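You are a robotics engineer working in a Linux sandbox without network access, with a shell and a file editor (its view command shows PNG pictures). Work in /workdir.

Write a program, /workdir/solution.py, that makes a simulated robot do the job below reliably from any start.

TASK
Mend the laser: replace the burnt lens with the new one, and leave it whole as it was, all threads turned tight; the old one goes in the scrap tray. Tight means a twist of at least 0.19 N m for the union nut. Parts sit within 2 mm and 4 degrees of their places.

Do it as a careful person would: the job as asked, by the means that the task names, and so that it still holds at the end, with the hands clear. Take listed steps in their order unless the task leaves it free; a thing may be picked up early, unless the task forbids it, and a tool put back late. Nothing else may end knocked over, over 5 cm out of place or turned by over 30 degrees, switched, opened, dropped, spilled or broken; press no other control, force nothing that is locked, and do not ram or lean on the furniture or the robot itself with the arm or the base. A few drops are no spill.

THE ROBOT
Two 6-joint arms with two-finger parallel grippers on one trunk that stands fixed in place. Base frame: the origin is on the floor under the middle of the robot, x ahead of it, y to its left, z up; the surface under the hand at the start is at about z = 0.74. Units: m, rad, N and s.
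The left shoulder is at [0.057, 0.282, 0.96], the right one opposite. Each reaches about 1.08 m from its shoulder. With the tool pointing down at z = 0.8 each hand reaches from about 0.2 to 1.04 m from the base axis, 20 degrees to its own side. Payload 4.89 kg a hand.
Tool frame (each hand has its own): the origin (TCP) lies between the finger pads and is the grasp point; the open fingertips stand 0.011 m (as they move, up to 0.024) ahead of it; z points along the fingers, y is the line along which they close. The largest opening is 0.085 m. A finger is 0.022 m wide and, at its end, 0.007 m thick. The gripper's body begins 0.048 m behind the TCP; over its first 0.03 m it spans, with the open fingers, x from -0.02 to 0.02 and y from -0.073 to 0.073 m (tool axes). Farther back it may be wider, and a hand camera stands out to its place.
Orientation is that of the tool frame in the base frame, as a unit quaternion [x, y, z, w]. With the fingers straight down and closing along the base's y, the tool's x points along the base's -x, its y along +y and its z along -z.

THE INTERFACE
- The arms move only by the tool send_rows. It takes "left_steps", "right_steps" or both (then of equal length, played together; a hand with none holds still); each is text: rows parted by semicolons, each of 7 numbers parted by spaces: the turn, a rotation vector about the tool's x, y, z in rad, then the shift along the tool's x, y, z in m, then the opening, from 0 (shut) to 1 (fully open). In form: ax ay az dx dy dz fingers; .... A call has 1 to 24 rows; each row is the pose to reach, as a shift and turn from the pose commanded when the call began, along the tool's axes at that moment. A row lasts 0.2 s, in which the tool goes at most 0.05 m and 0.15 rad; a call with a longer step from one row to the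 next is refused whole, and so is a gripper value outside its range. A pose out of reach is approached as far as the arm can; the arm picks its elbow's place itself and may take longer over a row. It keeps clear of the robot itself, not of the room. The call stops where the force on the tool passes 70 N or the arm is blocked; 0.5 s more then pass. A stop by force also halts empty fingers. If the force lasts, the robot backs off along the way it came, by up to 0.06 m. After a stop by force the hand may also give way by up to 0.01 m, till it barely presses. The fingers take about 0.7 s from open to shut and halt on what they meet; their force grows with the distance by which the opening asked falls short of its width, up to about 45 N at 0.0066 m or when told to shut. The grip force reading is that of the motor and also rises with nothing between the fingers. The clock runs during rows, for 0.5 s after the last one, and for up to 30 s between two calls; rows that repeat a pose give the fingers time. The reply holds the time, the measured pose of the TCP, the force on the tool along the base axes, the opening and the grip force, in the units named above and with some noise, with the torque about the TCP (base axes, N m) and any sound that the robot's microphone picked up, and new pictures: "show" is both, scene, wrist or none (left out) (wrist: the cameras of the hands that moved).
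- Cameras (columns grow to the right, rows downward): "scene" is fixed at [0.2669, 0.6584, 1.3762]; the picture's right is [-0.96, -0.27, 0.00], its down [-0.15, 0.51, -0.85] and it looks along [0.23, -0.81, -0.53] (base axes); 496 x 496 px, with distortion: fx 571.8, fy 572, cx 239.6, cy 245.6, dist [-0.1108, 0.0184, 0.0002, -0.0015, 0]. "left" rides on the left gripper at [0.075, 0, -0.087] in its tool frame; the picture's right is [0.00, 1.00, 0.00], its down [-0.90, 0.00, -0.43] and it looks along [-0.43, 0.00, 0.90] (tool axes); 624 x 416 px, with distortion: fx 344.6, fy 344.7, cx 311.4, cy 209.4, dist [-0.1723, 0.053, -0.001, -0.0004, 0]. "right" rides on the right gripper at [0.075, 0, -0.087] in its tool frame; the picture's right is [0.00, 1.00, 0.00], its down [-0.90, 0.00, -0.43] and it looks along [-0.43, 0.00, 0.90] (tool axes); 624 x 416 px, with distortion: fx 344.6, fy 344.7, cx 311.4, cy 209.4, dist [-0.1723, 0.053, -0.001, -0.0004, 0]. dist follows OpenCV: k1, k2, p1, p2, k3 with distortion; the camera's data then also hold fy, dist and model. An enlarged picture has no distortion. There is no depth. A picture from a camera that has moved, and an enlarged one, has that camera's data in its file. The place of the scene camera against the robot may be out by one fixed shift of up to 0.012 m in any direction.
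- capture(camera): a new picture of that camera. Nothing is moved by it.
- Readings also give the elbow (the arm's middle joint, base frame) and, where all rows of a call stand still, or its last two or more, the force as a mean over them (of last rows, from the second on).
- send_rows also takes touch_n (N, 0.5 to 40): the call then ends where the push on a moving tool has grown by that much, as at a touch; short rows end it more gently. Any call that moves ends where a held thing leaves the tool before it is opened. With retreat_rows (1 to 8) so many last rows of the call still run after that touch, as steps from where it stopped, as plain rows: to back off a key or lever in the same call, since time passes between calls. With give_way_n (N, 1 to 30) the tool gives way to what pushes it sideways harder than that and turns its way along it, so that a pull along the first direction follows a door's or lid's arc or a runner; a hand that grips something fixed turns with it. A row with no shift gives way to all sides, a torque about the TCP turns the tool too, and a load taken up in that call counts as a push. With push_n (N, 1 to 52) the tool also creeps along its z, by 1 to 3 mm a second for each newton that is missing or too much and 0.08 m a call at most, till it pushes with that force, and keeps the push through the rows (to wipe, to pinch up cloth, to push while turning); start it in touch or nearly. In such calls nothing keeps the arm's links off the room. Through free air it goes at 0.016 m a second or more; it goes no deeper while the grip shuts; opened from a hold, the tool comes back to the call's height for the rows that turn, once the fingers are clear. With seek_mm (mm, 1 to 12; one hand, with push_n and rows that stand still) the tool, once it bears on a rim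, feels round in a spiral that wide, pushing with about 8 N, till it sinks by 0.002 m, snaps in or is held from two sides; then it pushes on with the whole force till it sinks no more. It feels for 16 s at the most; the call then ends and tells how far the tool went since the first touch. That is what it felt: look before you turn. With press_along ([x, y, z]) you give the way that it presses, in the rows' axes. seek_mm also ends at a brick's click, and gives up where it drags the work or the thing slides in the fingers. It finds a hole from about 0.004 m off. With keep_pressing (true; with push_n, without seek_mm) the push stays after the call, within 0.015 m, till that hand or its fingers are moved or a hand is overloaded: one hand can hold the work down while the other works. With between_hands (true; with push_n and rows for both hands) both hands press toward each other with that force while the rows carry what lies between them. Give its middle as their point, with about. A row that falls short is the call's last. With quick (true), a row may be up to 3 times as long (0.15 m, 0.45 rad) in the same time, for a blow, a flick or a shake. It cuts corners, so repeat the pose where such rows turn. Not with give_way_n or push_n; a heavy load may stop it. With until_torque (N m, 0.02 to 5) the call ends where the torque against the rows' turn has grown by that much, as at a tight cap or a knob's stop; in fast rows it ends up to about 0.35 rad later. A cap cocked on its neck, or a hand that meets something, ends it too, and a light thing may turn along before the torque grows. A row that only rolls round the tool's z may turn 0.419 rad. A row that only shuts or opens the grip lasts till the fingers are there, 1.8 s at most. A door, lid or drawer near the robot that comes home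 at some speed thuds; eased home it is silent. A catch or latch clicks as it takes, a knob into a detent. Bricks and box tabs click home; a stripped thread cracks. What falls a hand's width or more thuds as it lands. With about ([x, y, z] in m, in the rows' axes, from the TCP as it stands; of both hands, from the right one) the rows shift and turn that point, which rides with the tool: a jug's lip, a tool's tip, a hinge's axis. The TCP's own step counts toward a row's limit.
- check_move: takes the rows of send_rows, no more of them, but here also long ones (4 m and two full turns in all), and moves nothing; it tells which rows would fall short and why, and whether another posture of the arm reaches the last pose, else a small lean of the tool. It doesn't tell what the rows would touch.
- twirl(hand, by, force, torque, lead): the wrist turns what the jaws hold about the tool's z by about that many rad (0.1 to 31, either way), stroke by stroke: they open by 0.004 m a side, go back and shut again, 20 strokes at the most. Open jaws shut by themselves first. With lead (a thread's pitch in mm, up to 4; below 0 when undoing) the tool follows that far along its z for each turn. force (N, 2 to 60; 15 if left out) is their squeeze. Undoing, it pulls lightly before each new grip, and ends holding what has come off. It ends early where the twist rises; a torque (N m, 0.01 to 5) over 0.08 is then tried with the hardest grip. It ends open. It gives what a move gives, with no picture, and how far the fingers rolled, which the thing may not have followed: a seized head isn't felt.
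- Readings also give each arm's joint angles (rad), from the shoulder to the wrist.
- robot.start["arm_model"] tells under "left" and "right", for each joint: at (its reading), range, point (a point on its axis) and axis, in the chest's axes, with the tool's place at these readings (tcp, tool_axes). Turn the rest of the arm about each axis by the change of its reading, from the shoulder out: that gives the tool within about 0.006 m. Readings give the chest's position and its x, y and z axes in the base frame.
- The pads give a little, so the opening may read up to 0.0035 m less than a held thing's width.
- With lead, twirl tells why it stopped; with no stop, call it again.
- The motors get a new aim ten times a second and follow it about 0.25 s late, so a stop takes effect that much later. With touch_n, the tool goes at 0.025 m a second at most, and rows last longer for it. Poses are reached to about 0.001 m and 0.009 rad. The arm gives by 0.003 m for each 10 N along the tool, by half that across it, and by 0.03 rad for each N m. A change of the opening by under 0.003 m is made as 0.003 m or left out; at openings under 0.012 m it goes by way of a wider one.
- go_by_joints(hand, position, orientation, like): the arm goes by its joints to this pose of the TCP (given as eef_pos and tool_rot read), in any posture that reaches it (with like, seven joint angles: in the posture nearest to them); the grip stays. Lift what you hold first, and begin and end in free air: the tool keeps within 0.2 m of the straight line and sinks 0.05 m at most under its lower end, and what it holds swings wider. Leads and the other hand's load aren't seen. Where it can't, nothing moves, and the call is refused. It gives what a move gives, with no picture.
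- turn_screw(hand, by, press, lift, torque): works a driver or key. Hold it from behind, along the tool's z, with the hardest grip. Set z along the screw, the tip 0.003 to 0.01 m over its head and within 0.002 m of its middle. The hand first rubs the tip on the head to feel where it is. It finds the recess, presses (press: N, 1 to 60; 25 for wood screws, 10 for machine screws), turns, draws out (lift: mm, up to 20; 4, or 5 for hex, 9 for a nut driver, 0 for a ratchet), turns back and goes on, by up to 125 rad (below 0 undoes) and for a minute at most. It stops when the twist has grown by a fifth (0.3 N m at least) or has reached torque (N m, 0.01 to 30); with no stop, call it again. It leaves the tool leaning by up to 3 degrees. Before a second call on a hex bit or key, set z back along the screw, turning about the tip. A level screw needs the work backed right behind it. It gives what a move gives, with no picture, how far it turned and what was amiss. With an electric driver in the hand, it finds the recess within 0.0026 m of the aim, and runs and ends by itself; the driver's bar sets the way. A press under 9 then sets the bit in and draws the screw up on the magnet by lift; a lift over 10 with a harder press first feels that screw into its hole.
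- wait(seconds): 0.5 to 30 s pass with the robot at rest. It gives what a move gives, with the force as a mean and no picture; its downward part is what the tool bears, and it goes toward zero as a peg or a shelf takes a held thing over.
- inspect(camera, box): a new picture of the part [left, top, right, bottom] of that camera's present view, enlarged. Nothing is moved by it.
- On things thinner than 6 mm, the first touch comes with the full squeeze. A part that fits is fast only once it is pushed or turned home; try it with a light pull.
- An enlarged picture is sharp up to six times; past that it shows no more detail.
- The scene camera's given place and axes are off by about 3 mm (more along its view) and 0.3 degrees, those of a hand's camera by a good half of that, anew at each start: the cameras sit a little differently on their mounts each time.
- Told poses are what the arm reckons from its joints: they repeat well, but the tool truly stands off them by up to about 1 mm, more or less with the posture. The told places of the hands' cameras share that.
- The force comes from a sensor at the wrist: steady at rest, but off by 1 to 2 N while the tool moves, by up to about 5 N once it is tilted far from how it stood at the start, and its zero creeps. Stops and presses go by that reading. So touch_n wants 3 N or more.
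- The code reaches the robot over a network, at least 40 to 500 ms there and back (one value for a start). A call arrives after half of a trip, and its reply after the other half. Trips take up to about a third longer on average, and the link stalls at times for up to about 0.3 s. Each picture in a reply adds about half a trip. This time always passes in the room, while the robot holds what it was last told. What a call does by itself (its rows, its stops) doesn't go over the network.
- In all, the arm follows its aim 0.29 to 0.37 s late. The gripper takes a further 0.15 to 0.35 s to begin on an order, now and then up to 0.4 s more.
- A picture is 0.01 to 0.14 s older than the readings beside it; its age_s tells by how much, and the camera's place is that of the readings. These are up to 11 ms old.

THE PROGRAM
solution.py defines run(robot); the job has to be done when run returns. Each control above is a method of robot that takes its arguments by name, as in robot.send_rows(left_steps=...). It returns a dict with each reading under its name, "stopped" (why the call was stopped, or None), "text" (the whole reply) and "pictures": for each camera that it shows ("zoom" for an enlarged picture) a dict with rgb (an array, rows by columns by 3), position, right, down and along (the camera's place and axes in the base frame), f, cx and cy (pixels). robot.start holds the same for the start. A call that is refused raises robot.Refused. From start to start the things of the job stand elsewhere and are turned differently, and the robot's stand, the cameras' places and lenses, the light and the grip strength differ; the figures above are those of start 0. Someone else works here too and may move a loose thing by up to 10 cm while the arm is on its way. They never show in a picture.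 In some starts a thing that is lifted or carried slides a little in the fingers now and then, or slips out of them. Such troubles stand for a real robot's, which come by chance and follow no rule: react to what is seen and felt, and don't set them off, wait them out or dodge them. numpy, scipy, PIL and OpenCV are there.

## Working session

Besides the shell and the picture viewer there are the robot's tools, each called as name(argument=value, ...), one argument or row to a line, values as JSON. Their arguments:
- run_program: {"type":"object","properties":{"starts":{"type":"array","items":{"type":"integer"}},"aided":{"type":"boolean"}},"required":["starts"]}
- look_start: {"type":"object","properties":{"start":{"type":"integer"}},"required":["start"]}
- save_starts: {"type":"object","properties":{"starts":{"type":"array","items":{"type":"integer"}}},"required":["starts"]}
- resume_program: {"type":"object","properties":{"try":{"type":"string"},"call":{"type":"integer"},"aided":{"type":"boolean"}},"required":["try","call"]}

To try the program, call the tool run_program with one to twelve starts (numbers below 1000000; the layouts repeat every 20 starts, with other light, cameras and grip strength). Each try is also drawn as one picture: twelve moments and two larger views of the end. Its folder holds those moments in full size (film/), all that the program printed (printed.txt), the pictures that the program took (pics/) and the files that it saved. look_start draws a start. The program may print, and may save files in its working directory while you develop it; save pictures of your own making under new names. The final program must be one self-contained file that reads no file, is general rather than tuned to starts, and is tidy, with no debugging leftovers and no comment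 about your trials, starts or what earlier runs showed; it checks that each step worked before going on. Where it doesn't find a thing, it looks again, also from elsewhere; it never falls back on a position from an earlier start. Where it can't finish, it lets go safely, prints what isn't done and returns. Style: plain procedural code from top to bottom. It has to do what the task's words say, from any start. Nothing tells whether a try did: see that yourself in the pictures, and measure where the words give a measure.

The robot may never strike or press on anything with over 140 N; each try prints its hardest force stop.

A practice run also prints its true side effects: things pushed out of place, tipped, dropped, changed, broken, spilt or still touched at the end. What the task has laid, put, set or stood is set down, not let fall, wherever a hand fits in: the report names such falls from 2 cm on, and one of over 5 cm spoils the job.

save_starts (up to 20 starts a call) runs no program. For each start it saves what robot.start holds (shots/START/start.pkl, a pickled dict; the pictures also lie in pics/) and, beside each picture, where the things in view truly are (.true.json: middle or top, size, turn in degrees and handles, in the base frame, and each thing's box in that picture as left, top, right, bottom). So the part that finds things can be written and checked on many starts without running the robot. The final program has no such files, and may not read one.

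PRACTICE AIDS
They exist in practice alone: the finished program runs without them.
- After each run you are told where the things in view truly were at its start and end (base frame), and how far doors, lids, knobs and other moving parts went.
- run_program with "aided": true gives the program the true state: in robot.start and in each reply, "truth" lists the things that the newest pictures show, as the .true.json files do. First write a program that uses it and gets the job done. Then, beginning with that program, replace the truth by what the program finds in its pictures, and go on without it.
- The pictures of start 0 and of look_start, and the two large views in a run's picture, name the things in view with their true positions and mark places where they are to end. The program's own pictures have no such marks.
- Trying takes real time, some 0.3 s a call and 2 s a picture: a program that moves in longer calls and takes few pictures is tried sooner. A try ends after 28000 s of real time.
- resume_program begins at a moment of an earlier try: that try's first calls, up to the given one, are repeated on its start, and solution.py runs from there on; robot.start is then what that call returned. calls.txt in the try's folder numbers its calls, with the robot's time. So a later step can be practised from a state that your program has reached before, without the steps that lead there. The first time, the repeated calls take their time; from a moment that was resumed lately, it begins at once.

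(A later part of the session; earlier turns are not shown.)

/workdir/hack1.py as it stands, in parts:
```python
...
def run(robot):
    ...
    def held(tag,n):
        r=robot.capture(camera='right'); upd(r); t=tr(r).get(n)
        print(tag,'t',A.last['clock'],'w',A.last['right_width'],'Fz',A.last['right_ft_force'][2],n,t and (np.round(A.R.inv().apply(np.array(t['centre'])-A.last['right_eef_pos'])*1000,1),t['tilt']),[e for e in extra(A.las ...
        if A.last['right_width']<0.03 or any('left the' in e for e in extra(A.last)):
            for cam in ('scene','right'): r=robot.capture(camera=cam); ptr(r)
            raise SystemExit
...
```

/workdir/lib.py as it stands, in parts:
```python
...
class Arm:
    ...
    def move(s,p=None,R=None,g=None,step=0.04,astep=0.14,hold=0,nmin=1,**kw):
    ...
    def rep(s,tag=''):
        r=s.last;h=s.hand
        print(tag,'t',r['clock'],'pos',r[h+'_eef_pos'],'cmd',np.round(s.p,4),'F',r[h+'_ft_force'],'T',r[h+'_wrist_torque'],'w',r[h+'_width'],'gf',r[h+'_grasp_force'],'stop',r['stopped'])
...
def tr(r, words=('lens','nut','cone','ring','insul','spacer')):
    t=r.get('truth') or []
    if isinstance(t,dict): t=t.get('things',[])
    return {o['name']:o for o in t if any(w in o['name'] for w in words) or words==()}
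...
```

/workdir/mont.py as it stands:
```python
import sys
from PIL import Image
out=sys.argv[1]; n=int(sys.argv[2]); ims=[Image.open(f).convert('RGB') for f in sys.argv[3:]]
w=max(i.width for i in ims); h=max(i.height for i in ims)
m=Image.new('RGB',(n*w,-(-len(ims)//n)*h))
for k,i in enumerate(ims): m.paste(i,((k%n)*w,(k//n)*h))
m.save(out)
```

run_program(
  starts=[4,6,8,10,11,12,13,14,15,16],
  aided=true,
)

```text
start 4: the program ran to its end; ended at 196 s after 130 calls; force stops 0; side effects: hd nut is still touched; picture: runs/010_start4/film.png
truly, at the start (base frame, m): new lens middle [0.414, 0.016, 0.748], turned 164.0 degrees; outer cone middle [0.48, -0.085, 0.876], turned -90.0 degrees; union nut middle [0.48, -0.085, 0.839], turned -90.0 degrees; scrap tray top [0.612, -0.166, 0.744], turned 62.0 degrees; blue tray middle [0.555, 0.258, 0.757], turned -90.0 degrees; nozzle tip middle [0.405, 0.162, 0.756], turned 90.0 degrees; nozzle tip middle [0.405, 0.212, 0.756], turned 90.0 degrees; black sample mount middle [0.5, -0.35, 0.75], turned -90.0 degrees; nozzle tip middle [0.355, 0.162, 0.756], turned 90.0 degrees; nozzle tip middle [0.355, 0.212, 0.756], turned 90.0 degrees; green sample mount middle [0.39, -0.35, 0.75], turned -90.0 degrees; scrap tray middle [0.612, -0.166, 0.752], turned -118.0 degrees; nozzle tip middle [0.305, 0.162, 0.756], turned 90.0 degrees; nozzle tip middle [0.305, 0.212, 0.756], turned 90.0 degrees; sample box left side middle [0.453, -0.439, 0.741], turned to 0.0 degrees (shut 90.0, open 0.0); sample box left back ear middle [0.549, -0.439, 0.741], turned to 0.0 degrees (shut 90.0, open 0.0)
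truly, at the end (base frame, m): new lens middle [0.48, -0.085, 0.823], turned 164.0 degrees; outer cone middle [0.48, -0.086, 0.876], turned -90.0 degrees; union nut middle [0.48, -0.085, 0.844], turned 75.0 degrees; burnt lens middle [0.611, -0.166, 0.752], turned -90.0 degrees; scrap tray top [0.612, -0.166, 0.744], turned 62.0 degrees; scrap tray middle [0.612, -0.166, 0.752], turned -118.0 degrees; nozzle tip middle [0.405, 0.162, 0.756], turned 90.0 degrees; black sample mount middle [0.5, -0.35, 0.75], turned -90.0 degrees; nozzle tip middle [0.355, 0.162, 0.756], turned 90.0 degrees; green sample mount middle [0.39, -0.35, 0.75], turned -90.0 degrees; head leaflet middle [0.804, -0.106, 0.873], turned -92.0 degrees; nozzle tip middle [0.305, 0.162, 0.756], turned 90.0 degrees; nozzle tip middle [0.405, 0.212, 0.756], turned 90.0 degrees; nozzle tip middle [0.355, 0.212, 0.756], turned 90.0 degrees; nozzle tip middle [0.305, 0.212, 0.756], turned 90.0 degrees; blue tray middle [0.555, 0.258, 0.757], turned -90.0 degrees
truly, parts that move: sample box left side turns from 90 (shut) to 0 (open) degrees: 0 at the start, 0 to 0 on the way, 0 at the end; sample box left back ear turns from 90 (shut) to 0 (open) degrees: 0 at the start, 0 to 0 on the way, 0 at the end; sample box left front ear turns from 90 (shut) to 0 (open) degrees: 0 at the start, 0 to 0 on the way, 0 at the end; sample box left lid wing turns from 90 (shut) to 0 (open) degrees: 0 at the start, 0 to 0 on the way, 0 at the end; sample box front wall turns from 90 (shut) to 0 (open) degrees: -0 at the start, -0 to -0 on the way, -0 at the end; sample box wall top turns from 90 (shut) to 0 (open) degrees: 0 at the start, 0 to 0 on the way, 0 at the end; sample box lid turns from 90 (shut) to 0 (open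) degrees: 0 at the start, 0 to 0 on the way, 0 at the end; sample box back wall turns from 90 (shut) to 0 (open) degrees: -0 at the start, -0 to -0 on the way, -0 at the end

start 6: the program ran to its end; ended at 187 s after 130 calls; force stops 0; side effects: hd nut is still touched; picture: runs/010_start6/film.png
truly, at the start (base frame, m): new lens middle [0.639, 0.133, 0.748], turned -102.0 degrees; outer cone middle [0.53, 0.065, 0.876], turned -90.0 degrees; union nut middle [0.53, 0.065, 0.839], turned -90.0 degrees; scrap tray top [0.51, -0.074, 0.744], turned 80.0 degrees; black sample mount middle [0.55, -0.2, 0.75], turned -90.0 degrees; green sample mount middle [0.44, -0.2, 0.75], turned -90.0 degrees; sample box left side middle [0.503, -0.289, 0.741], turned to 0.0 degrees (shut 90.0, open 0.0); scrap tray middle [0.51, -0.074, 0.752], turned -100.0 degrees; sample box left back ear middle [0.599, -0.289, 0.741], turned to 0.0 degrees (shut 90.0, open 0.0); sample box left front ear middle [0.406, -0.289, 0.741], turned to 0.0 degrees (shut 90.0, open 0.0); sample box left lid wing middle [0.693, -0.298, 0.741], turned to 0.0 degrees (shut 90.0, open 0.0); sample box middle [0.503, -0.4, 0.741], turned -90.0 degrees; sample box back wall middle [0.6, -0.4, 0.741], turned to -0.0 degrees (shut 90.0, open 0.0); sample box front wall middle [0.407, -0.4, 0.741], turned to -0.0 degrees (shut 90.0, open 0.0); blue tray middle [0.605, 0.408, 0.757], turned -90.0 degrees; sample box wall top middle [0.384, -0.4, 0.741], turned to 0.0 degrees (shut 90.0, open 0.0)
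truly, at the end (base frame, m): new lens middle [0.53, 0.065, 0.823], turned -103.0 degrees; outer cone middle [0.529, 0.065, 0.876], turned -90.0 degrees; union nut middle [0.53, 0.065, 0.844], turned 77.0 degrees; burnt lens middle [0.51, -0.081, 0.752], turned -90.0 degrees; scrap tray top [0.51, -0.074, 0.744], turned 80.0 degrees; scrap tray middle [0.51, -0.074, 0.752], turned -100.0 degrees; nozzle tip middle [0.455, 0.312, 0.756], turned 90.0 degrees; black sample mount middle [0.55, -0.2, 0.75], turned -90.0 degrees; nozzle tip middle [0.405, 0.312, 0.756], turned 90.0 degrees; green sample mount middle [0.44, -0.2, 0.75], turned -90.0 degrees; head leaflet middle [0.85, 0.054, 0.873], turned -75.0 degrees; nozzle tip middle [0.355, 0.312, 0.756], turned 90.0 degrees; nozzle tip middle [0.455, 0.362, 0.756], turned 90.0 degrees; nozzle tip middle [0.405, 0.362, 0.756], turned 90.0 degrees; nozzle tip middle [0.355, 0.362, 0.756], turned 90.0 degrees; blue tray middle [0.605, 0.408, 0.757], turned -90.0 degrees
truly, parts that move: sample box left side turns from 90 (shut) to 0 (open) degrees: 0 at the start, 0 to 0 on the way, 0 at the end; sample box left back ear turns from 90 (shut) to 0 (open) degrees: 0 at the start, 0 to 0 on the way, 0 at the end; sample box left front ear turns from 90 (shut) to 0 (open) degrees: 0 at the start, 0 to 0 on the way, 0 at the end; sample box left lid wing turns from 90 (shut) to 0 (open) degrees: 0 at the start, 0 to 0 on the way, 0 at the end; sample box back wall turns from 90 (shut) to 0 (open) degrees: -0 at the start, -0 to -0 on the way, -0 at the end; sample box front wall turns from 90 (shut) to 0 (open) degrees: -0 at the start, -0 to -0 on the way, -0 at the end; sample box wall top turns from 90 (shut) to 0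 (open) degrees: 0 at the start, 0 to 0 on the way, 0 at the end

start 8: the program ran to its end; ended at 184 s after 130 calls; force stops 0; side effects: hd nut is still touched; picture: runs/010_start8/film.png
truly, at the start (base frame, m): new lens middle [0.464, 0.175, 0.748], turned 11.0 degrees; outer cone middle [0.43, 0.015, 0.876], turned -90.0 degrees; union nut middle [0.43, 0.015, 0.839], turned -90.0 degrees; scrap tray top [0.534, -0.134, 0.744], turned 65.0 degrees; blue tray middle [0.505, 0.358, 0.757], turned -90.0 degrees; sample box left lid wing middle [0.593, -0.348, 0.741], turned to 0.0 degrees (shut 90.0, open 0.0); box leaflet middle [0.819, -0.45, 0.873], turned -90.0 degrees; head leaflet middle [0.75, 0.024, 0.873], turned -95.0 degrees; sample box left back ear middle [0.499, -0.339, 0.741], turned to 0.0 degrees (shut 90.0, open 0.0); scrap tray middle [0.534, -0.134, 0.752], turned -115.0 degrees; black sample mount middle [0.45, -0.25, 0.75], turned -90.0 degrees; sample box lid flap middle [0.677, -0.45, 0.741], turned to 0.0 degrees (shut 90.0, open 0.0); sample box lid middle [0.591, -0.45, 0.741], turned to 0.0 degrees (shut 90.0, open 0.0); nozzle tip middle [0.355, 0.262, 0.756], turned 90.0 degrees; nozzle tip middle [0.355, 0.312, 0.756], turned 90.0 degrees; sample box back wall middle [0.5, -0.45, 0.741], turned to -0.0 degrees (shut 90.0, open 0.0)
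truly, at the end (base frame, m): new lens middle [0.43, 0.015, 0.823], turned 11.0 degrees; outer cone middle [0.43, 0.015, 0.876], turned -90.0 degrees; union nut middle [0.43, 0.015, 0.844], turned 76.0 degrees; scrap tray middle [0.534, -0.134, 0.752], turned -115.0 degrees; nozzle tip middle [0.355, 0.262, 0.756], turned 90.0 degrees; nozzle tip middle [0.305, 0.262, 0.756], turned 90.0 degrees; green sample mount middle [0.34, -0.25, 0.75], turned -90.0 degrees; head leaflet middle [0.75, 0.024, 0.873], turned -95.0 degrees; nozzle tip middle [0.255, 0.262, 0.756], turned 90.0 degrees; nozzle tip middle [0.355, 0.312, 0.756], turned 90.0 degrees; nozzle tip middle [0.305, 0.312, 0.756], turned 90.0 degrees; nozzle tip middle [0.255, 0.312, 0.756], turned 90.0 degrees; blue tray middle [0.505, 0.358, 0.757], turned -90.0 degrees; sample box left back ear middle [0.499, -0.339, 0.741], turned to 0.0 degrees (shut 90.0, open 0.0); sample box left lid wing middle [0.593, -0.348, 0.741], turned to 0.0 degrees (shut 90.0, open 0.0)
truly, parts that move: sample box left lid wing turns from 90 (shut) to 0 (open) degrees: 0 at the start, 0 to 0 on the way, 0 at the end; sample box left back ear turns from 90 (shut) to 0 (open) degrees: 0 at the start, 0 to 0 on the way, 0 at the end; sample box lid flap turns from 90 (shut) to 0 (open) degrees: 0 at the start, 0 to 0 on the way, 0 at the end; sample box lid turns from 90 (shut) to 0 (open) degrees: 0 at the start, 0 to 0 on the way, 0 at the end; sample box back wall turns from 90 (shut) to 0 (open) degrees: -0 at the start, -0 to -0 on the way, -0 at the end; sample box left front ear turns from 90 (shut) to 0 (open) degrees: 0 at the start, 0 to 0 on the way, 0 at the end; sample box inner wall turns from 90 (shut) to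 0 (open) degrees: 0 at the start, 0 to 0 on the way, 0 at the end; sample box left side turns from 90 (shut) to 0 (open) degrees: 0 at the start, 0 to 0 on the way, 0 at the end

start 10: the program ran to its end; ended at 220 s after 130 calls; force stops 0; side effects: hd nut is still touched; picture: runs/010_start10/film.png
truly, at the start (base frame, m): new lens middle [0.597, 0.034, 0.748], turned 78.0 degrees; outer cone middle [0.53, -0.085, 0.876], turned -90.0 degrees; union nut middle [0.53, -0.085, 0.839], turned -90.0 degrees; scrap tray top [0.639, -0.128, 0.744], turned 81.0 degrees; blue tray middle [0.605, 0.258, 0.757], turned -90.0 degrees; nozzle tip middle [0.455, 0.162, 0.756], turned 90.0 degrees; nozzle tip middle [0.455, 0.212, 0.756], turned 90.0 degrees; sample box left lid wing middle [0.693, -0.448, 0.741], turned to 0.0 degrees (shut 90.0, open 0.0); sample box left back ear middle [0.599, -0.439, 0.741], turned to 0.0 degrees (shut 90.0, open 0.0); black sample mount middle [0.55, -0.35, 0.75], turned -90.0 degrees; nozzle tip middle [0.405, 0.162, 0.756], turned 90.0 degrees; nozzle tip middle [0.405, 0.212, 0.756], turned 90.0 degrees; sample box left side middle [0.503, -0.439, 0.741], turned to 0.0 degrees (shut 90.0, open 0.0); sample box lid middle [0.691, -0.55, 0.741], turned to 0.0 degrees (shut 90.0, open 0.0); sample box back wall middle [0.6, -0.55, 0.741], turned to -0.0 degrees (shut 90.0, open 0.0); nozzle tip middle [0.355, 0.162, 0.756], turned 90.0 degrees
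truly, at the end (base frame, m): new lens middle [0.53, -0.085, 0.823], turned 78.0 degrees; outer cone middle [0.53, -0.085, 0.876], turned -90.0 degrees; union nut middle [0.53, -0.085, 0.844], turned 80.0 degrees; burnt lens middle [0.639, -0.127, 0.752], turned -90.0 degrees; scrap tray top [0.639, -0.128, 0.744], turned 81.0 degrees; scrap tray middle [0.639, -0.128, 0.752], turned -99.0 degrees; nozzle tip middle [0.455, 0.162, 0.756], turned 90.0 degrees; black sample mount middle [0.55, -0.35, 0.75], turned -90.0 degrees; nozzle tip middle [0.405, 0.162, 0.756], turned 90.0 degrees; green sample mount middle [0.44, -0.35, 0.75], turned -90.0 degrees; nozzle tip middle [0.355, 0.162, 0.756], turned 90.0 degrees; nozzle tip middle [0.455, 0.212, 0.756], turned 90.0 degrees; head leaflet middle [0.866, -0.098, 0.873], turned -93.0 degrees; nozzle tip middle [0.405, 0.212, 0.756], turned 90.0 degrees; nozzle tip middle [0.355, 0.212, 0.756], turned 90.0 degrees; blue tray middle [0.605, 0.258, 0.757], turned -90.0 degrees
truly, parts that move: sample box left lid wing turns from 90 (shut) to 0 (open) degrees: 0 at the start, 0 to 0 on the way, 0 at the end; sample box left back ear turns from 90 (shut) to 0 (open) degrees: 0 at the start, 0 to 0 on the way, 0 at the end; sample box left side turns from 90 (shut) to 0 (open) degrees: 0 at the start, 0 to 0 on the way, 0 at the end; sample box lid turns from 90 (shut) to 0 (open) degrees: 0 at the start, 0 to 0 on the way, 0 at the end; sample box back wall turns from 90 (shut) to 0 (open) degrees: -0 at the start, -0 to -0 on the way, -0 at the end; sample box lid flap turns from 90 (shut) to 0 (open) degrees: 0 at the start, 0 to 0 on the way, 0 at the end; sample box right lid wing turns from 90 (shut) to 0 (open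) degrees: 0 at the start, 0 to 0 on the way, 0 at the end; sample box left front ear turns from 90 (shut) to 0 (open) degrees: 0 at the start, 0 to 0 on the way, 0 at the end

start 11: the program ran to its end; ended at 198 s after 132 calls; force stops 0; side effects: hd nut is still touched; picture: runs/010_start11/film.png
truly, at the start (base frame, m): new lens middle [0.62, 0.089, 0.748], turned 39.0 degrees; outer cone middle [0.53, 0.065, 0.876], turned -90.0 degrees; union nut middle [0.53, 0.065, 0.839], turned -90.0 degrees; scrap tray top [0.651, -0.093, 0.744], turned 100.0 degrees; black sample mount middle [0.55, -0.2, 0.75], turned -90.0 degrees; scrap tray middle [0.651, -0.093, 0.752], turned -80.0 degrees; sample box left back ear middle [0.599, -0.289, 0.741], turned to 0.0 degrees (shut 90.0, open 0.0); green sample mount middle [0.44, -0.2, 0.75], turned -90.0 degrees; sample box left side middle [0.503, -0.289, 0.741], turned to 0.0 degrees (shut 90.0, open 0.0); sample box left lid wing middle [0.693, -0.298, 0.741], turned to 0.0 degrees (shut 90.0, open 0.0); nozzle tip middle [0.455, 0.312, 0.756], turned 90.0 degrees; sample box left front ear middle [0.406, -0.289, 0.741], turned to 0.0 degrees (shut 90.0, open 0.0); nozzle tip middle [0.405, 0.312, 0.756], turned 90.0 degrees; nozzle tip middle [0.455, 0.362, 0.756], turned 90.0 degrees; sample box back wall middle [0.6, -0.4, 0.741], turned to -0.0 degrees (shut 90.0, open 0.0); nozzle tip middle [0.405, 0.362, 0.756], turned 90.0 degrees
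truly, at the end (base frame, m): new lens middle [0.53, 0.065, 0.823], turned 40.0 degrees; outer cone middle [0.531, 0.066, 0.876], turned -90.0 degrees; union nut middle [0.53, 0.065, 0.844], turned 74.0 degrees; scrap tray top [0.651, -0.093, 0.744], turned 100.0 degrees; scrap tray middle [0.651, -0.093, 0.752], turned -80.0 degrees; nozzle tip middle [0.455, 0.312, 0.756], turned 90.0 degrees; black sample mount middle [0.55, -0.2, 0.75], turned -90.0 degrees; nozzle tip middle [0.405, 0.312, 0.756], turned 90.0 degrees; green sample mount middle [0.44, -0.2, 0.75], turned -90.0 degrees; head leaflet middle [0.848, 0.076, 0.873], turned -84.0 degrees; nozzle tip middle [0.355, 0.312, 0.756], turned 90.0 degrees; nozzle tip middle [0.455, 0.362, 0.756], turned 90.0 degrees; nozzle tip middle [0.405, 0.362, 0.756], turned 90.0 degrees; nozzle tip middle [0.355, 0.362, 0.756], turned 90.0 degrees; blue tray middle [0.605, 0.408, 0.757], turned -90.0 degrees; sample box left side middle [0.503, -0.289, 0.741], turned to 0.0 degrees (shut 90.0, open 0.0)
truly, parts that move: sample box left back ear turns from 90 (shut) to 0 (open) degrees: 0 at the start, 0 to 0 on the way, 0 at the end; sample box left side turns from 90 (shut) to 0 (open) degrees: 0 at the start, 0 to 0 on the way, 0 at the end; sample box left lid wing turns from 90 (shut) to 0 (open) degrees: 0 at the start, 0 to 0 on the way, 0 at the end; sample box left front ear turns from 90 (shut) to 0 (open) degrees: 0 at the start, 0 to 0 on the way, 0 at the end; sample box back wall turns from 90 (shut) to 0 (open) degrees: -0 at the start, -0 to -0 on the way, -0 at the end; sample box lid turns from 90 (shut) to 0 (open) degrees: 0 at the start, 0 to 0 on the way, 0 at the end; sample box front wall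 turns from 90 (shut) to 0 (open) degrees: -0 at the start, -0 to -0 on the way, -0 at the end; sample box wall top turns from 90 (shut) to 0 (open) degrees: 0 at the start, 0 to 0 on the way, 0 at the end

start 12: the program ran to its end; ended at 180 s after 130 calls; force stops 0; side effects: hd nut is still touched; picture: runs/010_start12/film.png
truly, at the start (base frame, m): new lens middle [0.335, 0.006, 0.748], turned 103.0 degrees; outer cone middle [0.43, -0.035, 0.876], turned -90.0 degrees; union nut middle [0.43, -0.035, 0.839], turned -90.0 degrees; scrap tray top [0.556, -0.12, 0.744], turned 87.0 degrees; box leaflet middle [0.819, -0.5, 0.873], turned -90.0 degrees; sample box left lid wing middle [0.593, -0.398, 0.741], turned to 0.0 degrees (shut 90.0, open 0.0); sample box lid flap middle [0.677, -0.5, 0.741], turned to 0.0 degrees (shut 90.0, open 0.0); sample box lid middle [0.591, -0.5, 0.741], turned to 0.0 degrees (shut 90.0, open 0.0); blue tray middle [0.505, 0.308, 0.757], turned -90.0 degrees; sample box left back ear middle [0.499, -0.389, 0.741], turned to 0.0 degrees (shut 90.0, open 0.0); sample box back wall middle [0.5, -0.5, 0.741], turned to -0.0 degrees (shut 90.0, open 0.0); sample box right lid wing middle [0.593, -0.602, 0.741], turned to 0.0 degrees (shut 90.0, open 0.0); black sample mount middle [0.45, -0.3, 0.75], turned -90.0 degrees; head leaflet middle [0.764, -0.017, 0.873], turned -81.0 degrees; nozzle tip middle [0.355, 0.212, 0.756], turned 90.0 degrees; nozzle tip middle [0.355, 0.262, 0.756], turned 90.0 degrees
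truly, at the end (base frame, m): outer cone middle [0.43, -0.035, 0.876], turned -90.0 degrees; union nut middle [0.43, -0.035, 0.844], turned 75.0 degrees; burnt lens middle [0.555, -0.122, 0.752], turned -90.0 degrees; scrap tray top [0.556, -0.12, 0.744], turned 87.0 degrees; scrap tray middle [0.556, -0.12, 0.752], turned -93.0 degrees; nozzle tip middle [0.355, 0.212, 0.756], turned 90.0 degrees; black sample mount middle [0.45, -0.3, 0.75], turned -90.0 degrees; nozzle tip middle [0.305, 0.212, 0.756], turned 90.0 degrees; green sample mount middle [0.34, -0.3, 0.75], turned -90.0 degrees; nozzle tip middle [0.255, 0.212, 0.756], turned 90.0 degrees; nozzle tip middle [0.355, 0.262, 0.756], turned 90.0 degrees; head leaflet middle [0.764, -0.017, 0.873], turned -81.0 degrees; nozzle tip middle [0.305, 0.262, 0.756], turned 90.0 degrees; nozzle tip middle [0.255, 0.262, 0.756], turned 90.0 degrees; blue tray middle [0.505, 0.308, 0.757], turned -90.0 degrees; sample box left side middle [0.403, -0.389, 0.741], turned to 0.0 degrees (shut 90.0, open 0.0)
truly, parts that move: sample box left lid wing turns from 90 (shut) to 0 (open) degrees: 0 at the start, 0 to 0 on the way, 0 at the end; sample box lid flap turns from 90 (shut) to 0 (open) degrees: 0 at the start, 0 to 0 on the way, 0 at the end; sample box lid turns from 90 (shut) to 0 (open) degrees: 0 at the start, 0 to 0 on the way, 0 at the end; sample box left back ear turns from 90 (shut) to 0 (open) degrees: 0 at the start, 0 to 0 on the way, 0 at the end; sample box back wall turns from 90 (shut) to 0 (open) degrees: -0 at the start, -0 to -0 on the way, -0 at the end; sample box right lid wing turns from 90 (shut) to 0 (open) degrees: 0 at the start, 0 to 0 on the way, 0 at the end; sample box left side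 turns from 90 (shut) to 0 (open) degrees: 0 at the start, 0 to 0 on the way, 0 at the end; sample box right back ear turns from 90 (shut) to 0 (open) degrees: 0 at the start, 0 to 0 on the way, 0 at the end

start 13: the program ran to its end; ended at 229 s after 130 calls; force stops 0; side effects: hd nut is still touched; picture: runs/010_start13/film.png
truly, at the start (base frame, m): new lens middle [0.359, 0.138, 0.748], turned -152.0 degrees; outer cone middle [0.48, 0.065, 0.876], turned -90.0 degrees; union nut middle [0.48, 0.065, 0.839], turned -90.0 degrees; scrap tray top [0.593, -0.086, 0.744], turned 69.0 degrees; scrap tray middle [0.593, -0.086, 0.752], turned -111.0 degrees; black sample mount middle [0.5, -0.2, 0.75], turned -90.0 degrees; green sample mount middle [0.39, -0.2, 0.75], turned -90.0 degrees; sample box left back ear middle [0.549, -0.289, 0.741], turned to 0.0 degrees (shut 90.0, open 0.0); sample box left side middle [0.453, -0.289, 0.741], turned to 0.0 degrees (shut 90.0, open 0.0); sample box left lid wing middle [0.643, -0.298, 0.741], turned to 0.0 degrees (shut 90.0, open 0.0); nozzle tip middle [0.405, 0.312, 0.756], turned 90.0 degrees; nozzle tip middle [0.405, 0.362, 0.756], turned 90.0 degrees; nozzle tip middle [0.355, 0.312, 0.756], turned 90.0 degrees; head leaflet middle [0.808, 0.087, 0.873], turned -88.0 degrees; blue tray middle [0.555, 0.408, 0.757], turned -90.0 degrees; sample box left front ear middle [0.356, -0.289, 0.741], turned to 0.0 degrees (shut 90.0, open 0.0)
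truly, at the end (base frame, m): new lens middle [0.48, 0.065, 0.823], turned -152.0 degrees; outer cone middle [0.48, 0.064, 0.876], turned -90.0 degrees; union nut middle [0.48, 0.065, 0.844], turned 74.0 degrees; scrap tray top [0.593, -0.086, 0.744], turned 69.0 degrees; scrap tray middle [0.593, -0.086, 0.752], turned -111.0 degrees; nozzle tip middle [0.405, 0.312, 0.756], turned 90.0 degrees; black sample mount middle [0.5, -0.2, 0.75], turned -90.0 degrees; nozzle tip middle [0.355, 0.312, 0.756], turned 90.0 degrees; green sample mount middle [0.39, -0.2, 0.75], turned -90.0 degrees; head leaflet middle [0.808, 0.087, 0.873], turned -88.0 degrees; nozzle tip middle [0.305, 0.312, 0.756], turned 90.0 degrees; nozzle tip middle [0.405, 0.362, 0.756], turned 90.0 degrees; nozzle tip middle [0.355, 0.362, 0.756], turned 90.0 degrees; nozzle tip middle [0.305, 0.362, 0.756], turned 90.0 degrees; blue tray middle [0.555, 0.408, 0.757], turned -90.0 degrees; sample box left back ear middle [0.549, -0.289, 0.741], turned to 0.0 degrees (shut 90.0, open 0.0)
truly, parts that move: sample box left back ear turns from 90 (shut) to 0 (open) degrees: 0 at the start, 0 to 0 on the way, 0 at the end; sample box left side turns from 90 (shut) to 0 (open) degrees: 0 at the start, 0 to 0 on the way, 0 at the end; sample box left lid wing turns from 90 (shut) to 0 (open) degrees: 0 at the start, 0 to 0 on the way, 0 at the end; sample box left front ear turns from 90 (shut) to 0 (open) degrees: 0 at the start, 0 to 0 on the way, 0 at the end; sample box front wall turns from 90 (shut) to 0 (open) degrees: -0 at the start, -0 to -0 on the way, -0 at the end; sample box wall top turns from 90 (shut) to 0 (open) degrees: 0 at the start, 0 to 0 on the way, 0 at the end; sample box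 back wall turns from 90 (shut) to 0 (open) degrees: -0 at the start, -0 to -0 on the way, -0 at the end; sample box lid turns from 90 (shut) to 0 (open) degrees: 0 at the start, 0 to 0 on the way, 0 at the end

start 14: the program ran to its end; ended at 85 s after 47 calls; force stops 0; side effects: none; picture: runs/010_start14/film.png
truly, at the start (base frame, m): new lens middle [0.467, 0.149, 0.748], turned 4.0 degrees; outer cone middle [0.43, 0.015, 0.876], turned -90.0 degrees; union nut middle [0.43, 0.015, 0.839], turned -90.0 degrees; scrap tray top [0.507, -0.143, 0.744], turned 85.0 degrees; scrap tray middle [0.507, -0.143, 0.752], turned -95.0 degrees; black sample mount middle [0.45, -0.25, 0.75], turned -90.0 degrees; sample box left back ear middle [0.499, -0.339, 0.741], turned to 0.0 degrees (shut 90.0, open 0.0); sample box left lid wing middle [0.593, -0.348, 0.741], turned to 0.0 degrees (shut 90.0, open 0.0); sample box left side middle [0.403, -0.339, 0.741], turned to 0.0 degrees (shut 90.0, open 0.0); head leaflet middle [0.756, 0.024, 0.873], turned -93.0 degrees; green sample mount middle [0.34, -0.25, 0.75], turned -90.0 degrees; blue tray middle [0.505, 0.358, 0.757], turned -90.0 degrees; nozzle tip middle [0.355, 0.262, 0.756], turned 90.0 degrees; sample box lid middle [0.591, -0.45, 0.741], turned to 0.0 degrees (shut 90.0, open 0.0); nozzle tip middle [0.355, 0.312, 0.756], turned 90.0 degrees; sample box back wall middle [0.5, -0.45, 0.741], turned to -0.0 degrees (shut 90.0, open 0.0)
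truly, at the end (base frame, m): new lens middle [0.467, 0.149, 0.748], turned 4.0 degrees; seal ring middle [0.43, 0.015, 0.834], turned -90.0 degrees; powder ring middle [0.43, 0.015, 0.845], turned -90.0 degrees; inner cone middle [0.43, 0.015, 0.867], turned -90.0 degrees; outer cone middle [0.43, 0.015, 0.876], turned -90.0 degrees; union nut middle [0.366, -0.07, 0.775], turned 8.0 degrees; burnt lens middle [0.43, 0.015, 0.823], turned -90.0 degrees; scrap tray top [0.507, -0.143, 0.744], turned 85.0 degrees; green sample mount middle [0.34, -0.25, 0.75], turned -90.0 degrees; scrap tray middle [0.507, -0.143, 0.752], turned -95.0 degrees; black sample mount middle [0.45, -0.25, 0.75], turned -90.0 degrees; sample box left front ear middle [0.306, -0.339, 0.741], turned to 0.0 degrees (shut 90.0, open 0.0); sample box left side middle [0.403, -0.339, 0.741], turned to 0.0 degrees (shut 90.0, open 0.0); sample box left back ear middle [0.499, -0.339, 0.741], turned to 0.0 degrees (shut 90.0, open 0.0); blue tray middle [0.505, 0.358, 0.757], turned -90.0 degrees; nozzle tip middle [0.355, 0.262, 0.756], turned 90.0 degrees
truly, parts that move: sample box left back ear turns from 90 (shut) to 0 (open) degrees: 0 at the start, 0 to 0 on the way, 0 at the end; sample box left lid wing turns from 90 (shut) to 0 (open) degrees: 0 at the start, 0 to 0 on the way, 0 at the end; sample box left side turns from 90 (shut) to 0 (open) degrees: 0 at the start, 0 to 0 on the way, 0 at the end; sample box lid turns from 90 (shut) to 0 (open) degrees: 0 at the start, 0 to 0 on the way, 0 at the end; sample box back wall turns from 90 (shut) to 0 (open) degrees: -0 at the start, -0 to -0 on the way, -0 at the end; sample box left front ear turns from 90 (shut) to 0 (open) degrees: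 0 at the start, 0 to 0 on the way, 0 at the end

start 15: the program ran to its end; ended at 218 s after 130 calls; force stops 0; side effects: hd nut is still touched; picture: runs/010_start15/film.png
truly, at the start (base frame, m): new lens middle [0.355, 0.017, 0.748], turned 11.0 degrees; inner cone middle [0.43, -0.035, 0.867], turned -90.0 degrees; outer cone middle [0.43, -0.035, 0.876], turned -90.0 degrees; union nut middle [0.43, -0.035, 0.839], turned -90.0 degrees; scrap tray top [0.49, -0.166, 0.744], turned 102.0 degrees; head leaflet middle [0.675, -0.048, 0.873], turned -89.0 degrees; blue tray middle [0.505, 0.308, 0.757], turned -90.0 degrees; nozzle tip middle [0.355, 0.212, 0.756], turned 90.0 degrees; nozzle tip middle [0.355, 0.262, 0.756], turned 90.0 degrees; sample box left lid wing middle [0.593, -0.398, 0.741], turned to 0.0 degrees (shut 90.0, open 0.0); sample box left back ear middle [0.499, -0.389, 0.741], turned to 0.0 degrees (shut 90.0, open 0.0); nozzle tip middle [0.305, 0.212, 0.756], turned 90.0 degrees; black sample mount middle [0.45, -0.3, 0.75], turned -90.0 degrees; nozzle tip middle [0.305, 0.262, 0.756], turned 90.0 degrees; box leaflet middle [0.819, -0.5, 0.873], turned -90.0 degrees; sample box lid middle [0.591, -0.5, 0.741], turned to 0.0 degrees (shut 90.0, open 0.0)
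truly, at the end (base frame, m): inner cone middle [0.43, -0.036, 0.867], turned -90.0 degrees; outer cone middle [0.431, -0.035, 0.876], turned -90.0 degrees; union nut middle [0.43, -0.035, 0.844], turned 75.0 degrees; burnt lens middle [0.491, -0.165, 0.752], turned -90.0 degrees; scrap tray top [0.49, -0.166, 0.744], turned 102.0 degrees; scrap tray middle [0.49, -0.166, 0.752], turned -78.0 degrees; head leaflet middle [0.675, -0.048, 0.873], turned -89.0 degrees; nozzle tip middle [0.355, 0.212, 0.756], turned 90.0 degrees; black sample mount middle [0.45, -0.3, 0.75], turned -90.0 degrees; nozzle tip middle [0.305, 0.212, 0.756], turned 90.0 degrees; green sample mount middle [0.34, -0.3, 0.75], turned -90.0 degrees; nozzle tip middle [0.255, 0.212, 0.756], turned 90.0 degrees; nozzle tip middle [0.355, 0.262, 0.756], turned 90.0 degrees; nozzle tip middle [0.305, 0.262, 0.756], turned 90.0 degrees; nozzle tip middle [0.255, 0.262, 0.756], turned 90.0 degrees; blue tray middle [0.505, 0.308, 0.757], turned -90.0 degrees
truly, parts that move: sample box left lid wing turns from 90 (shut) to 0 (open) degrees: 0 at the start, 0 to 0 on the way, 0 at the end; sample box left back ear turns from 90 (shut) to 0 (open) degrees: 0 at the start, 0 to 0 on the way, 0 at the end; sample box lid turns from 90 (shut) to 0 (open) degrees: 0 at the start, 0 to 0 on the way, 0 at the end; sample box back wall turns from 90 (shut) to 0 (open) degrees: -0 at the start, -0 to -0 on the way, -0 at the end; sample box left side turns from 90 (shut) to 0 (open) degrees: 0 at the start, 0 to 0 on the way, 0 at the end; sample box left front ear turns from 90 (shut) to 0 (open) degrees: 0 at the start, 0 to 0 on the way, 0 at the end; sample box front wall turns from 90 (shut) to 0 (open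) degrees: -0 at the start, -0 to -0 on the way, -0 at the end

start 16: the program ran to its end; ended at 223 s after 130 calls; force stops 0; side effects: hd nut is still touched; picture: runs/010_start16/film.png
truly, at the start (base frame, m): new lens middle [0.471, 0.146, 0.748], turned -126.0 degrees; outer cone middle [0.48, 0.015, 0.876], turned -90.0 degrees; union nut middle [0.48, 0.015, 0.839], turned -90.0 degrees; scrap tray top [0.462, -0.139, 0.744], turned 79.0 degrees; nozzle tip middle [0.405, 0.262, 0.756], turned 90.0 degrees; nozzle tip middle [0.405, 0.312, 0.756], turned 90.0 degrees; blue tray middle [0.555, 0.358, 0.757], turned -90.0 degrees; nozzle tip middle [0.355, 0.262, 0.756], turned 90.0 degrees; nozzle tip middle [0.355, 0.312, 0.756], turned 90.0 degrees; black sample mount middle [0.5, -0.25, 0.75], turned -90.0 degrees; scrap tray middle [0.462, -0.139, 0.752], turned -101.0 degrees; green sample mount middle [0.39, -0.25, 0.75], turned -90.0 degrees; sample box left back ear middle [0.549, -0.339, 0.741], turned to 0.0 degrees (shut 90.0, open 0.0); sample box left side middle [0.453, -0.339, 0.741], turned to 0.0 degrees (shut 90.0, open 0.0); sample box left lid wing middle [0.643, -0.348, 0.741], turned to 0.0 degrees (shut 90.0, open 0.0)
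truly, at the end (base frame, m): new lens middle [0.48, 0.015, 0.823], turned -127.0 degrees; outer cone middle [0.481, 0.015, 0.876], turned -90.0 degrees; union nut middle [0.48, 0.015, 0.844], turned 75.0 degrees; burnt lens middle [0.462, -0.132, 0.752], turned -90.0 degrees; scrap tray top [0.462, -0.139, 0.744], turned 79.0 degrees; scrap tray middle [0.462, -0.139, 0.752], turned -101.0 degrees; nozzle tip middle [0.405, 0.262, 0.756], turned 90.0 degrees; black sample mount middle [0.5, -0.25, 0.75], turned -90.0 degrees; nozzle tip middle [0.355, 0.262, 0.756], turned 90.0 degrees; green sample mount middle [0.39, -0.25, 0.75], turned -90.0 degrees; nozzle tip middle [0.305, 0.262, 0.756], turned 90.0 degrees; nozzle tip middle [0.405, 0.312, 0.756], turned 90.0 degrees; head leaflet middle [0.821, 0.004, 0.873], turned -75.0 degrees; nozzle tip middle [0.355, 0.312, 0.756], turned 90.0 degrees; nozzle tip middle [0.305, 0.312, 0.756], turned 90.0 degrees; blue tray middle [0.555, 0.358, 0.757], turned -90.0 degrees
truly, parts that move: sample box left back ear turns from 90 (shut) to 0 (open) degrees: 0 at the start, 0 to 0 on the way, 0 at the end; sample box left side turns from 90 (shut) to 0 (open) degrees: 0 at the start, 0 to 0 on the way, 0 at the end; sample box left lid wing turns from 90 (shut) to 0 (open) degrees: 0 at the start, 0 to 0 on the way, 0 at the end; sample box left front ear turns from 90 (shut) to 0 (open) degrees: 0 at the start, 0 to 0 on the way, 0 at the end; sample box back wall turns from 90 (shut) to 0 (open) degrees: -0 at the start, -0 to -0 on the way, -0 at the end; sample box front wall turns from 90 (shut) to 0 (open) degrees: -0 at the start, -0 to -0 on the way, -0 at the end; sample box wall top turns from 90 (shut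) to 0 (open) degrees: 0 at the start, 0 to 0 on the way, 0 at the end
```

```bash
cd /workdir; grep -v -e break -e pull runs/010_start14/log.txt | cut -c1-330; for s in 6 16 11; do echo == $s; grep -e burnt -e MOVED runs/010_start$s/log.txt | cut -c1-120; done; grep -h MOVED runs/010_*/log.txt; echo; for s in 4 6 8 10 11 12 13 15 16; do echo -n "$s: "; grep -e ^lift -e ^carry -e ^low -e ^down runs/010_start$s/log.txt | sed -E 's/.*array\(\[ *([-0-9.]+) *, *([-0-9.]+) *, *([-0-9.]+) *\]\), ([0-9]+).*/\1,\3,\4/' | tr '\n' ' '; echo; done
```

```text
lift t 80.3 w 0.0576 Fz -1.4 union nut (array([ 0.5,  0.1, 23.4]), 0) []
carry t 84.4 w 0.0 Fz -0.1 union nut (array([-21.1,  22.6, 195.2]), 0) ['heard: thud', 'stopped in row 12 (right hand): the held thing left the tool; the commanded pose is now the measured one']
     new lens [0.467, 0.149, 0.748] [0.044, 0.044, 0.016] 4.0 0 [0.74, 0.756]
     seal ring [0.43, 0.015, 0.834] [0.044, 0.044, 0.014] -90.0 0 [0.827, 0.841]
     powder ring [0.43, 0.015, 0.845] [0.044, 0.044, 0.016] -90.0 0 [0.837, 0.853]
     inner cone [0.43, 0.015, 0.867] [0.044, 0.044, 0.036] -90.0 0 [0.849, 0.885]
     outer cone [0.43, 0.015, 0.876] [0.044, 0.044, 0.034] -90.0 0 [0.859, 0.893]
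     union nut [0.366, -0.07, 0.775] [0.058, 0.058, 0.071] 8.0 0 [0.74, 0.811]
     burnt lens [0.43, 0.015, 0.823] [0.044, 0.044, 0.016] -90.0 0 [0.815, 0.831]
     scrap tray [0.507, -0.143, 0.744] [0.112, 0.092] 85.0 None None
     scrap tray [0.507, -0.143, 0.752] [0.12, 0.1, 0.025] -95.0 0 [0.74, 0.765]
     new lens [0.467, 0.149, 0.748] [0.044, 0.044, 0.016] 4.0 0 [0.74, 0.756]
     seal ring [0.43, 0.015, 0.834] [0.044, 0.044, 0.014] -90.0 0 [0.827, 0.841]
     powder ring [0.43, 0.015, 0.845] [0.044, 0.044, 0.016] -90.0 0 [0.837, 0.853]
     inner cone [0.43, 0.015, 0.867] [0.044, 0.044, 0.036] -90.0 0 [0.849, 0.885]
     outer cone [0.43, 0.015, 0.876] [0.044, 0.044, 0.034] -90.0 0 [0.859, 0.893]
     union nut [0.366, -0.07, 0.775] [0.058, 0.058, 0.071] 8.0 0 [0.74, 0.811]
     burnt lens [0.43, 0.015, 0.823] [0.044, 0.044, 0.016] -90.0 0 [0.815, 0.831]
     scrap tray [0.507, -0.143, 0.744] [0.112, 0.092] 85.0 None None
     scrap tray [0.507, -0.143, 0.752] [0.12, 0.1, 0.025] -95.0 0 [0.74, 0.765]
== 6
lift t 119.5 w 0.0441 Fz 0.2 burnt lens (array([ 0.1, -0.3, 15.8]), 0) []
carry t 122.4 w 0.0441 Fz 0.0 burnt lens (array([ 0.1,  0.3, 15.8]), 0) []
low t 124.3 w 0.0441 Fz 0.0 burnt lens (array([ 0. , -0.3, 16.1]), 0) []
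== 16
lift t 139.4 w 0.044 Fz -1.1 burnt lens (array([-0.6,  0.2, 16.5]), 0) []
carry t 143.2 w 0.044 Fz -0.7 burnt lens (array([ 0. ,  0.2, 16.8]), 0) []
low t 146.2 w 0.044 Fz -0.4 burnt lens (array([-0.9,  0.6, 17.1]), 0) []
== 11
lift t 123.8 w 0.044 Fz -0.7 burnt lens (array([ 0.9,  1.4, 15.8]), 0) []
carry t 127.0 w 0.044 Fz -0.5 burnt lens (array([ 0.6,  0.3, 15.9]), 0) []
low t 128.9 w 0.044 Fz -0.5 burnt lens (array([ 1.3,  0.9, 16.4]), 0) []

4: 1.1,23.2,0 0.2,23.2,0 0.3,22.8,0 -0.2,-24.7,0 0.,-25.,0 1.2,-24.6,0 -0.2,15.2,0 -0.1,15.5,0 0.3,14.5,0 -0.4,16.7,0 0.1,16.4,0 -0.4,17.2,0 -0.,16.8,0 0.4,-24.4,0 0.1,-24.8,0 0.3,-24.3,0 -0.2,-24.8,0 0.1,22.9,0 0.1,23.5,0 0.6,23.2,0 
6: -0.1,23.2,0 -0.1,23.3,0 -0.2,23.6,0 -0.3,-24.7,0 -0.4,-24.3,0 -0.6,-23.9,0 0.1,15.8,0 0.1,15.8,0 0.,16.1,0 0.4,16.2,0 1.4,16.9,0 1.1,16.9,0 1.3,16.7,0 0.8,-24.6,0 0.6,-24.,0 0.4,-24.5,0 0.6,-24.4,0 0.2,22.3,0 0.2,22.8,0 0.2,22.8,0 
8: 0.3,23.4,0 0.3,23.6,0 -0.2,23.9,0 0.5,-25.2,0 0.6,-24.8,0 -0.1,-24.7,0 -1.1,15.8,0 -1.2,16.9,0 -0.7,16.7,0 0.9,16.9,0 0.1,17.1,0 0.4,18.3,0 0.1,17.4,0 0.4,-24.2,0 0.8,-24.3,0 0.8,-23.7,0 0.5,-24.,0 -0.2,22.7,0 -0.3,23.2,0 -0.,22.9,0 
10: -1.9,22.2,0 -0.4,23.,0 -1.2,22.4,0 0.3,-25.3,0 -0.2,-24.5,0 0.5,-24.1,0 0.6,16.8,2 0.9,16.8,2 0.8,17.1,2 -0.,16.,0 -0.,16.3,0 -0.,15.7,0 -0.3,16.,0 -0.8,-24.1,0 -1.5,-24.9,0 -0.6,-24.6,0 -0.7,-24.,0 0.7,22.8,0 -0.1,21.7,0 0.,22.1,0 
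11: -1.7,23.3,0 -1.1,23.6,0 -1.8,23.7,0 -0.1,-25.,0 -0.4,-24.7,0 0.6,-24.9,0 0.9,15.8,0 0.6,15.9,0 1.3,16.4,0 2.2,15.3,0 1.4,16.,0 2.,16.3,0 1.4,16.,0 -0.3,-24.8,0 0.3,-24.7,0 -0.2,-24.4,0 -0.6,-24.6,0 0.,22.7,0 0.4,22.8,0 0.2,22.6,0 
12: 1.5,23.2,0 1.4,23.1,0 0.5,23.1,0 0.2,-25.1,0 0.5,-24.1,0 0.2,-24.,0 -0.2,16.,0 -0.1,15.6,0 -0.6,16.3,0 1.1,17.7,0 1.4,17.3,0 0.8,17.6,0 0.8,17.4,0 -1.2,-24.9,0 -0.3,-25.1,0 -0.7,-24.7,0 -0.6,-24.9,0 0.1,22.,0 0.7,22.7,0 0.3,22.6,0 
13: 0.4,23.1,0 0.9,23.6,0 0.5,23.5,0 0.1,-24.2,0 -0.4,-23.9,0 -0.5,-23.8,0 0.4,16.8,0 0.1,16.4,0 0.,16.4,0 0.6,15.8,0 0.9,16.9,0 0.7,16.3,0 0.7,16.5,0 -0.3,-24.,0 0.9,-24.,0 -0.3,-24.,0 0.3,-24.4,0 0.3,22.5,0 -0.5,22.8,0 -0.1,22.5,0 
15: -0.,22.9,0 0.8,23.5,0 0.5,23.9,0 -0.4,-24.5,0 -0.1,-24.8,0 -0.1,-24.3,0 -0.2,16.7,0 0.3,16.8,0 -0.8,16.6,0 -1.5,16.8,0 -1.1,16.7,0 -1.3,17.,0 -1.,17.,0 -0.1,-24.4,0 0.1,-24.,0 -0.7,-24.9,0 0.1,-24.5,0 0.,22.3,0 -0.7,23.,0 -0.3,22.8,0 
16: -0.5,23.4,0 0.3,23.2,0 0.7,23.8,0 -0.2,-23.7,0 -0.4,-24.2,0 0.3,-24.,0 -0.6,16.5,0 0.,16.8,0 -0.9,17.1,0 0.8,17.2,0 0.5,16.9,0 0.8,16.9,0 0.6,17.3,0 -1.1,-24.6,0 -0.9,-24.4,0 -0.6,-24.3,0 -0.8,-24.2,0 -0.5,23.,0 -0.9,23.,0 -0.9,22.6,0 
```

```bash
cd /workdir; ls runs/010_start16/pics | head -8; ls runs/010_start16/pics | wc -l; sed -n 72,90p runs/010_start16/calls.txt | tr '\n' ';'; echo; ls runs/010_start16/pics/*right.png | tr '\n' ' ' | sed 's|runs/010_start16/pics/||g'
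```

```text
000_left.json
000_left.png
000_right.json
000_right.png
000_scene.json
000_scene.png
002_right.json
002_right.png
68
72 135.6 s send_rows;73 137.8 s send_rows;74 139.4 s send_rows;75 139.8 s capture;76 141.4 s send_rows;77 143.2 s send_rows;78 143.6 s capture;79 144.2 s capture;80 146.2 s send_rows;81 146.6 s capture;82 149.0 s send_rows;83 151.0 s send_rows;84 153.0 s send_rows;85 155.8 s send_rows;86 156.2 s capture;87 158.2 s send_rows;88 158.6 s capture;89 160.2 s send_rows;90 162.2 s send_rows;
000_right.png 002_right.png 056_right.png 060_right.png 062_right.png 067_right.png 075_right.png 078_right.png 081_right.png 086_right.png 089_right.png 096_right.png 100_right.png 101_right.png 103_right.png 109_right.png 112_right.png 116_right.png 120_right.png 122_right.png 124_right.png 129_right.png 133_right.png 137_right.png 139_right.png 141_right.png 145_right.png 148_right.png 152_right.png 156_right.png 160_right.png 
```

```bash
cd /workdir; P=runs/010_start16/pics; python3 mont.py v/a.png 2 $P/{100,103,109}_right.png runs/010_start14/pics/$(ls runs/010_start14/pics | grep right.png | tail -1)
```

```text
(no output)
```

View /workdir/v/a.png

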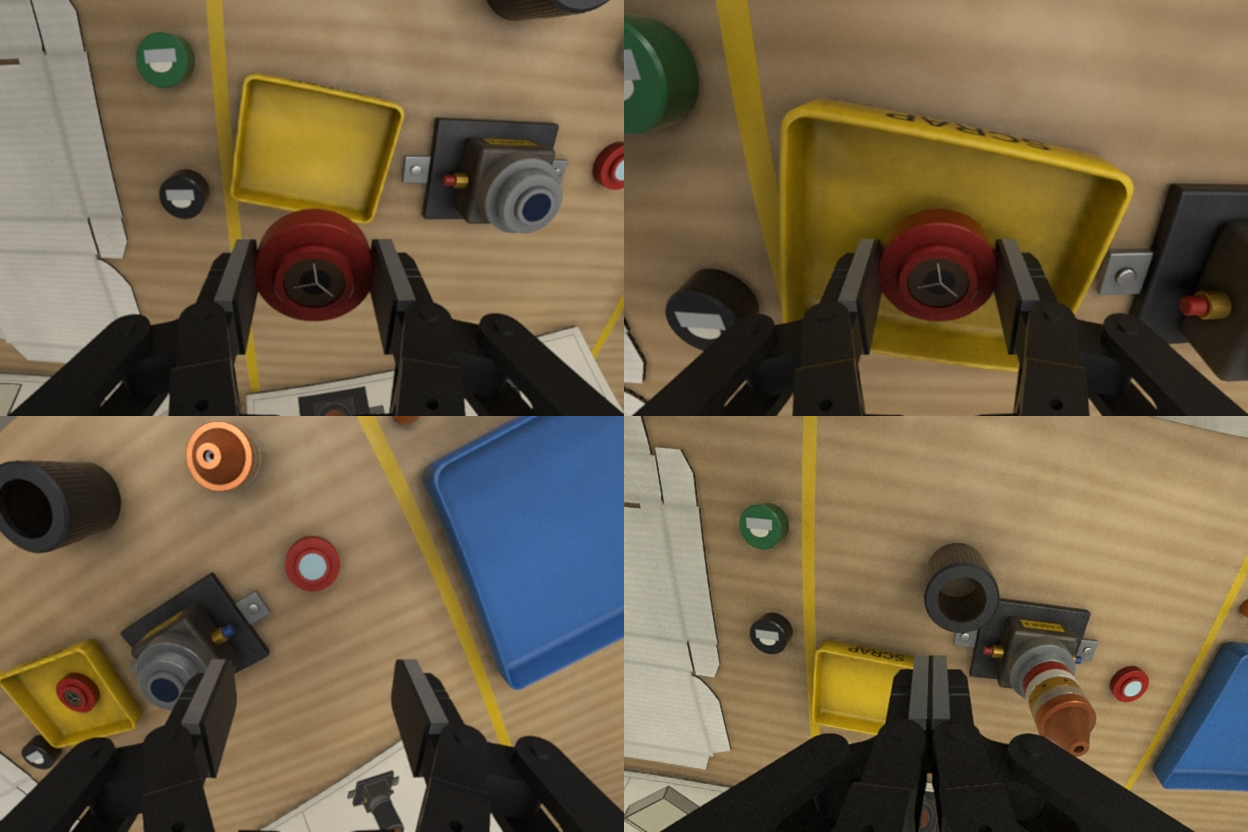

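```bash
cd /workdir
cat > solution.py <<'EOF'
import sys; sys.path.insert(0,'/workdir')
from lib import *
def run(robot):
    print(robot.start['text'].split('right_eef_pos')[1][:330].replace('\n',' '), robot.start['stopped'])
    A=Arm(robot,'right'); A.g=0
    def T(name,cam='right'):
        r=robot.capture(camera=cam); t=tr(r).get(name); print('   T',name,t and (t['centre'],t['yaw'],t['tilt'])); return t
    T('burnt lens')
    A.move(g=0.7,hold=2); A.rep(); T('burnt lens')
    A.move(A.p+[0,0,0.03]); A.rep(); T('burnt lens')
EOF
```

```text
(no output)
```

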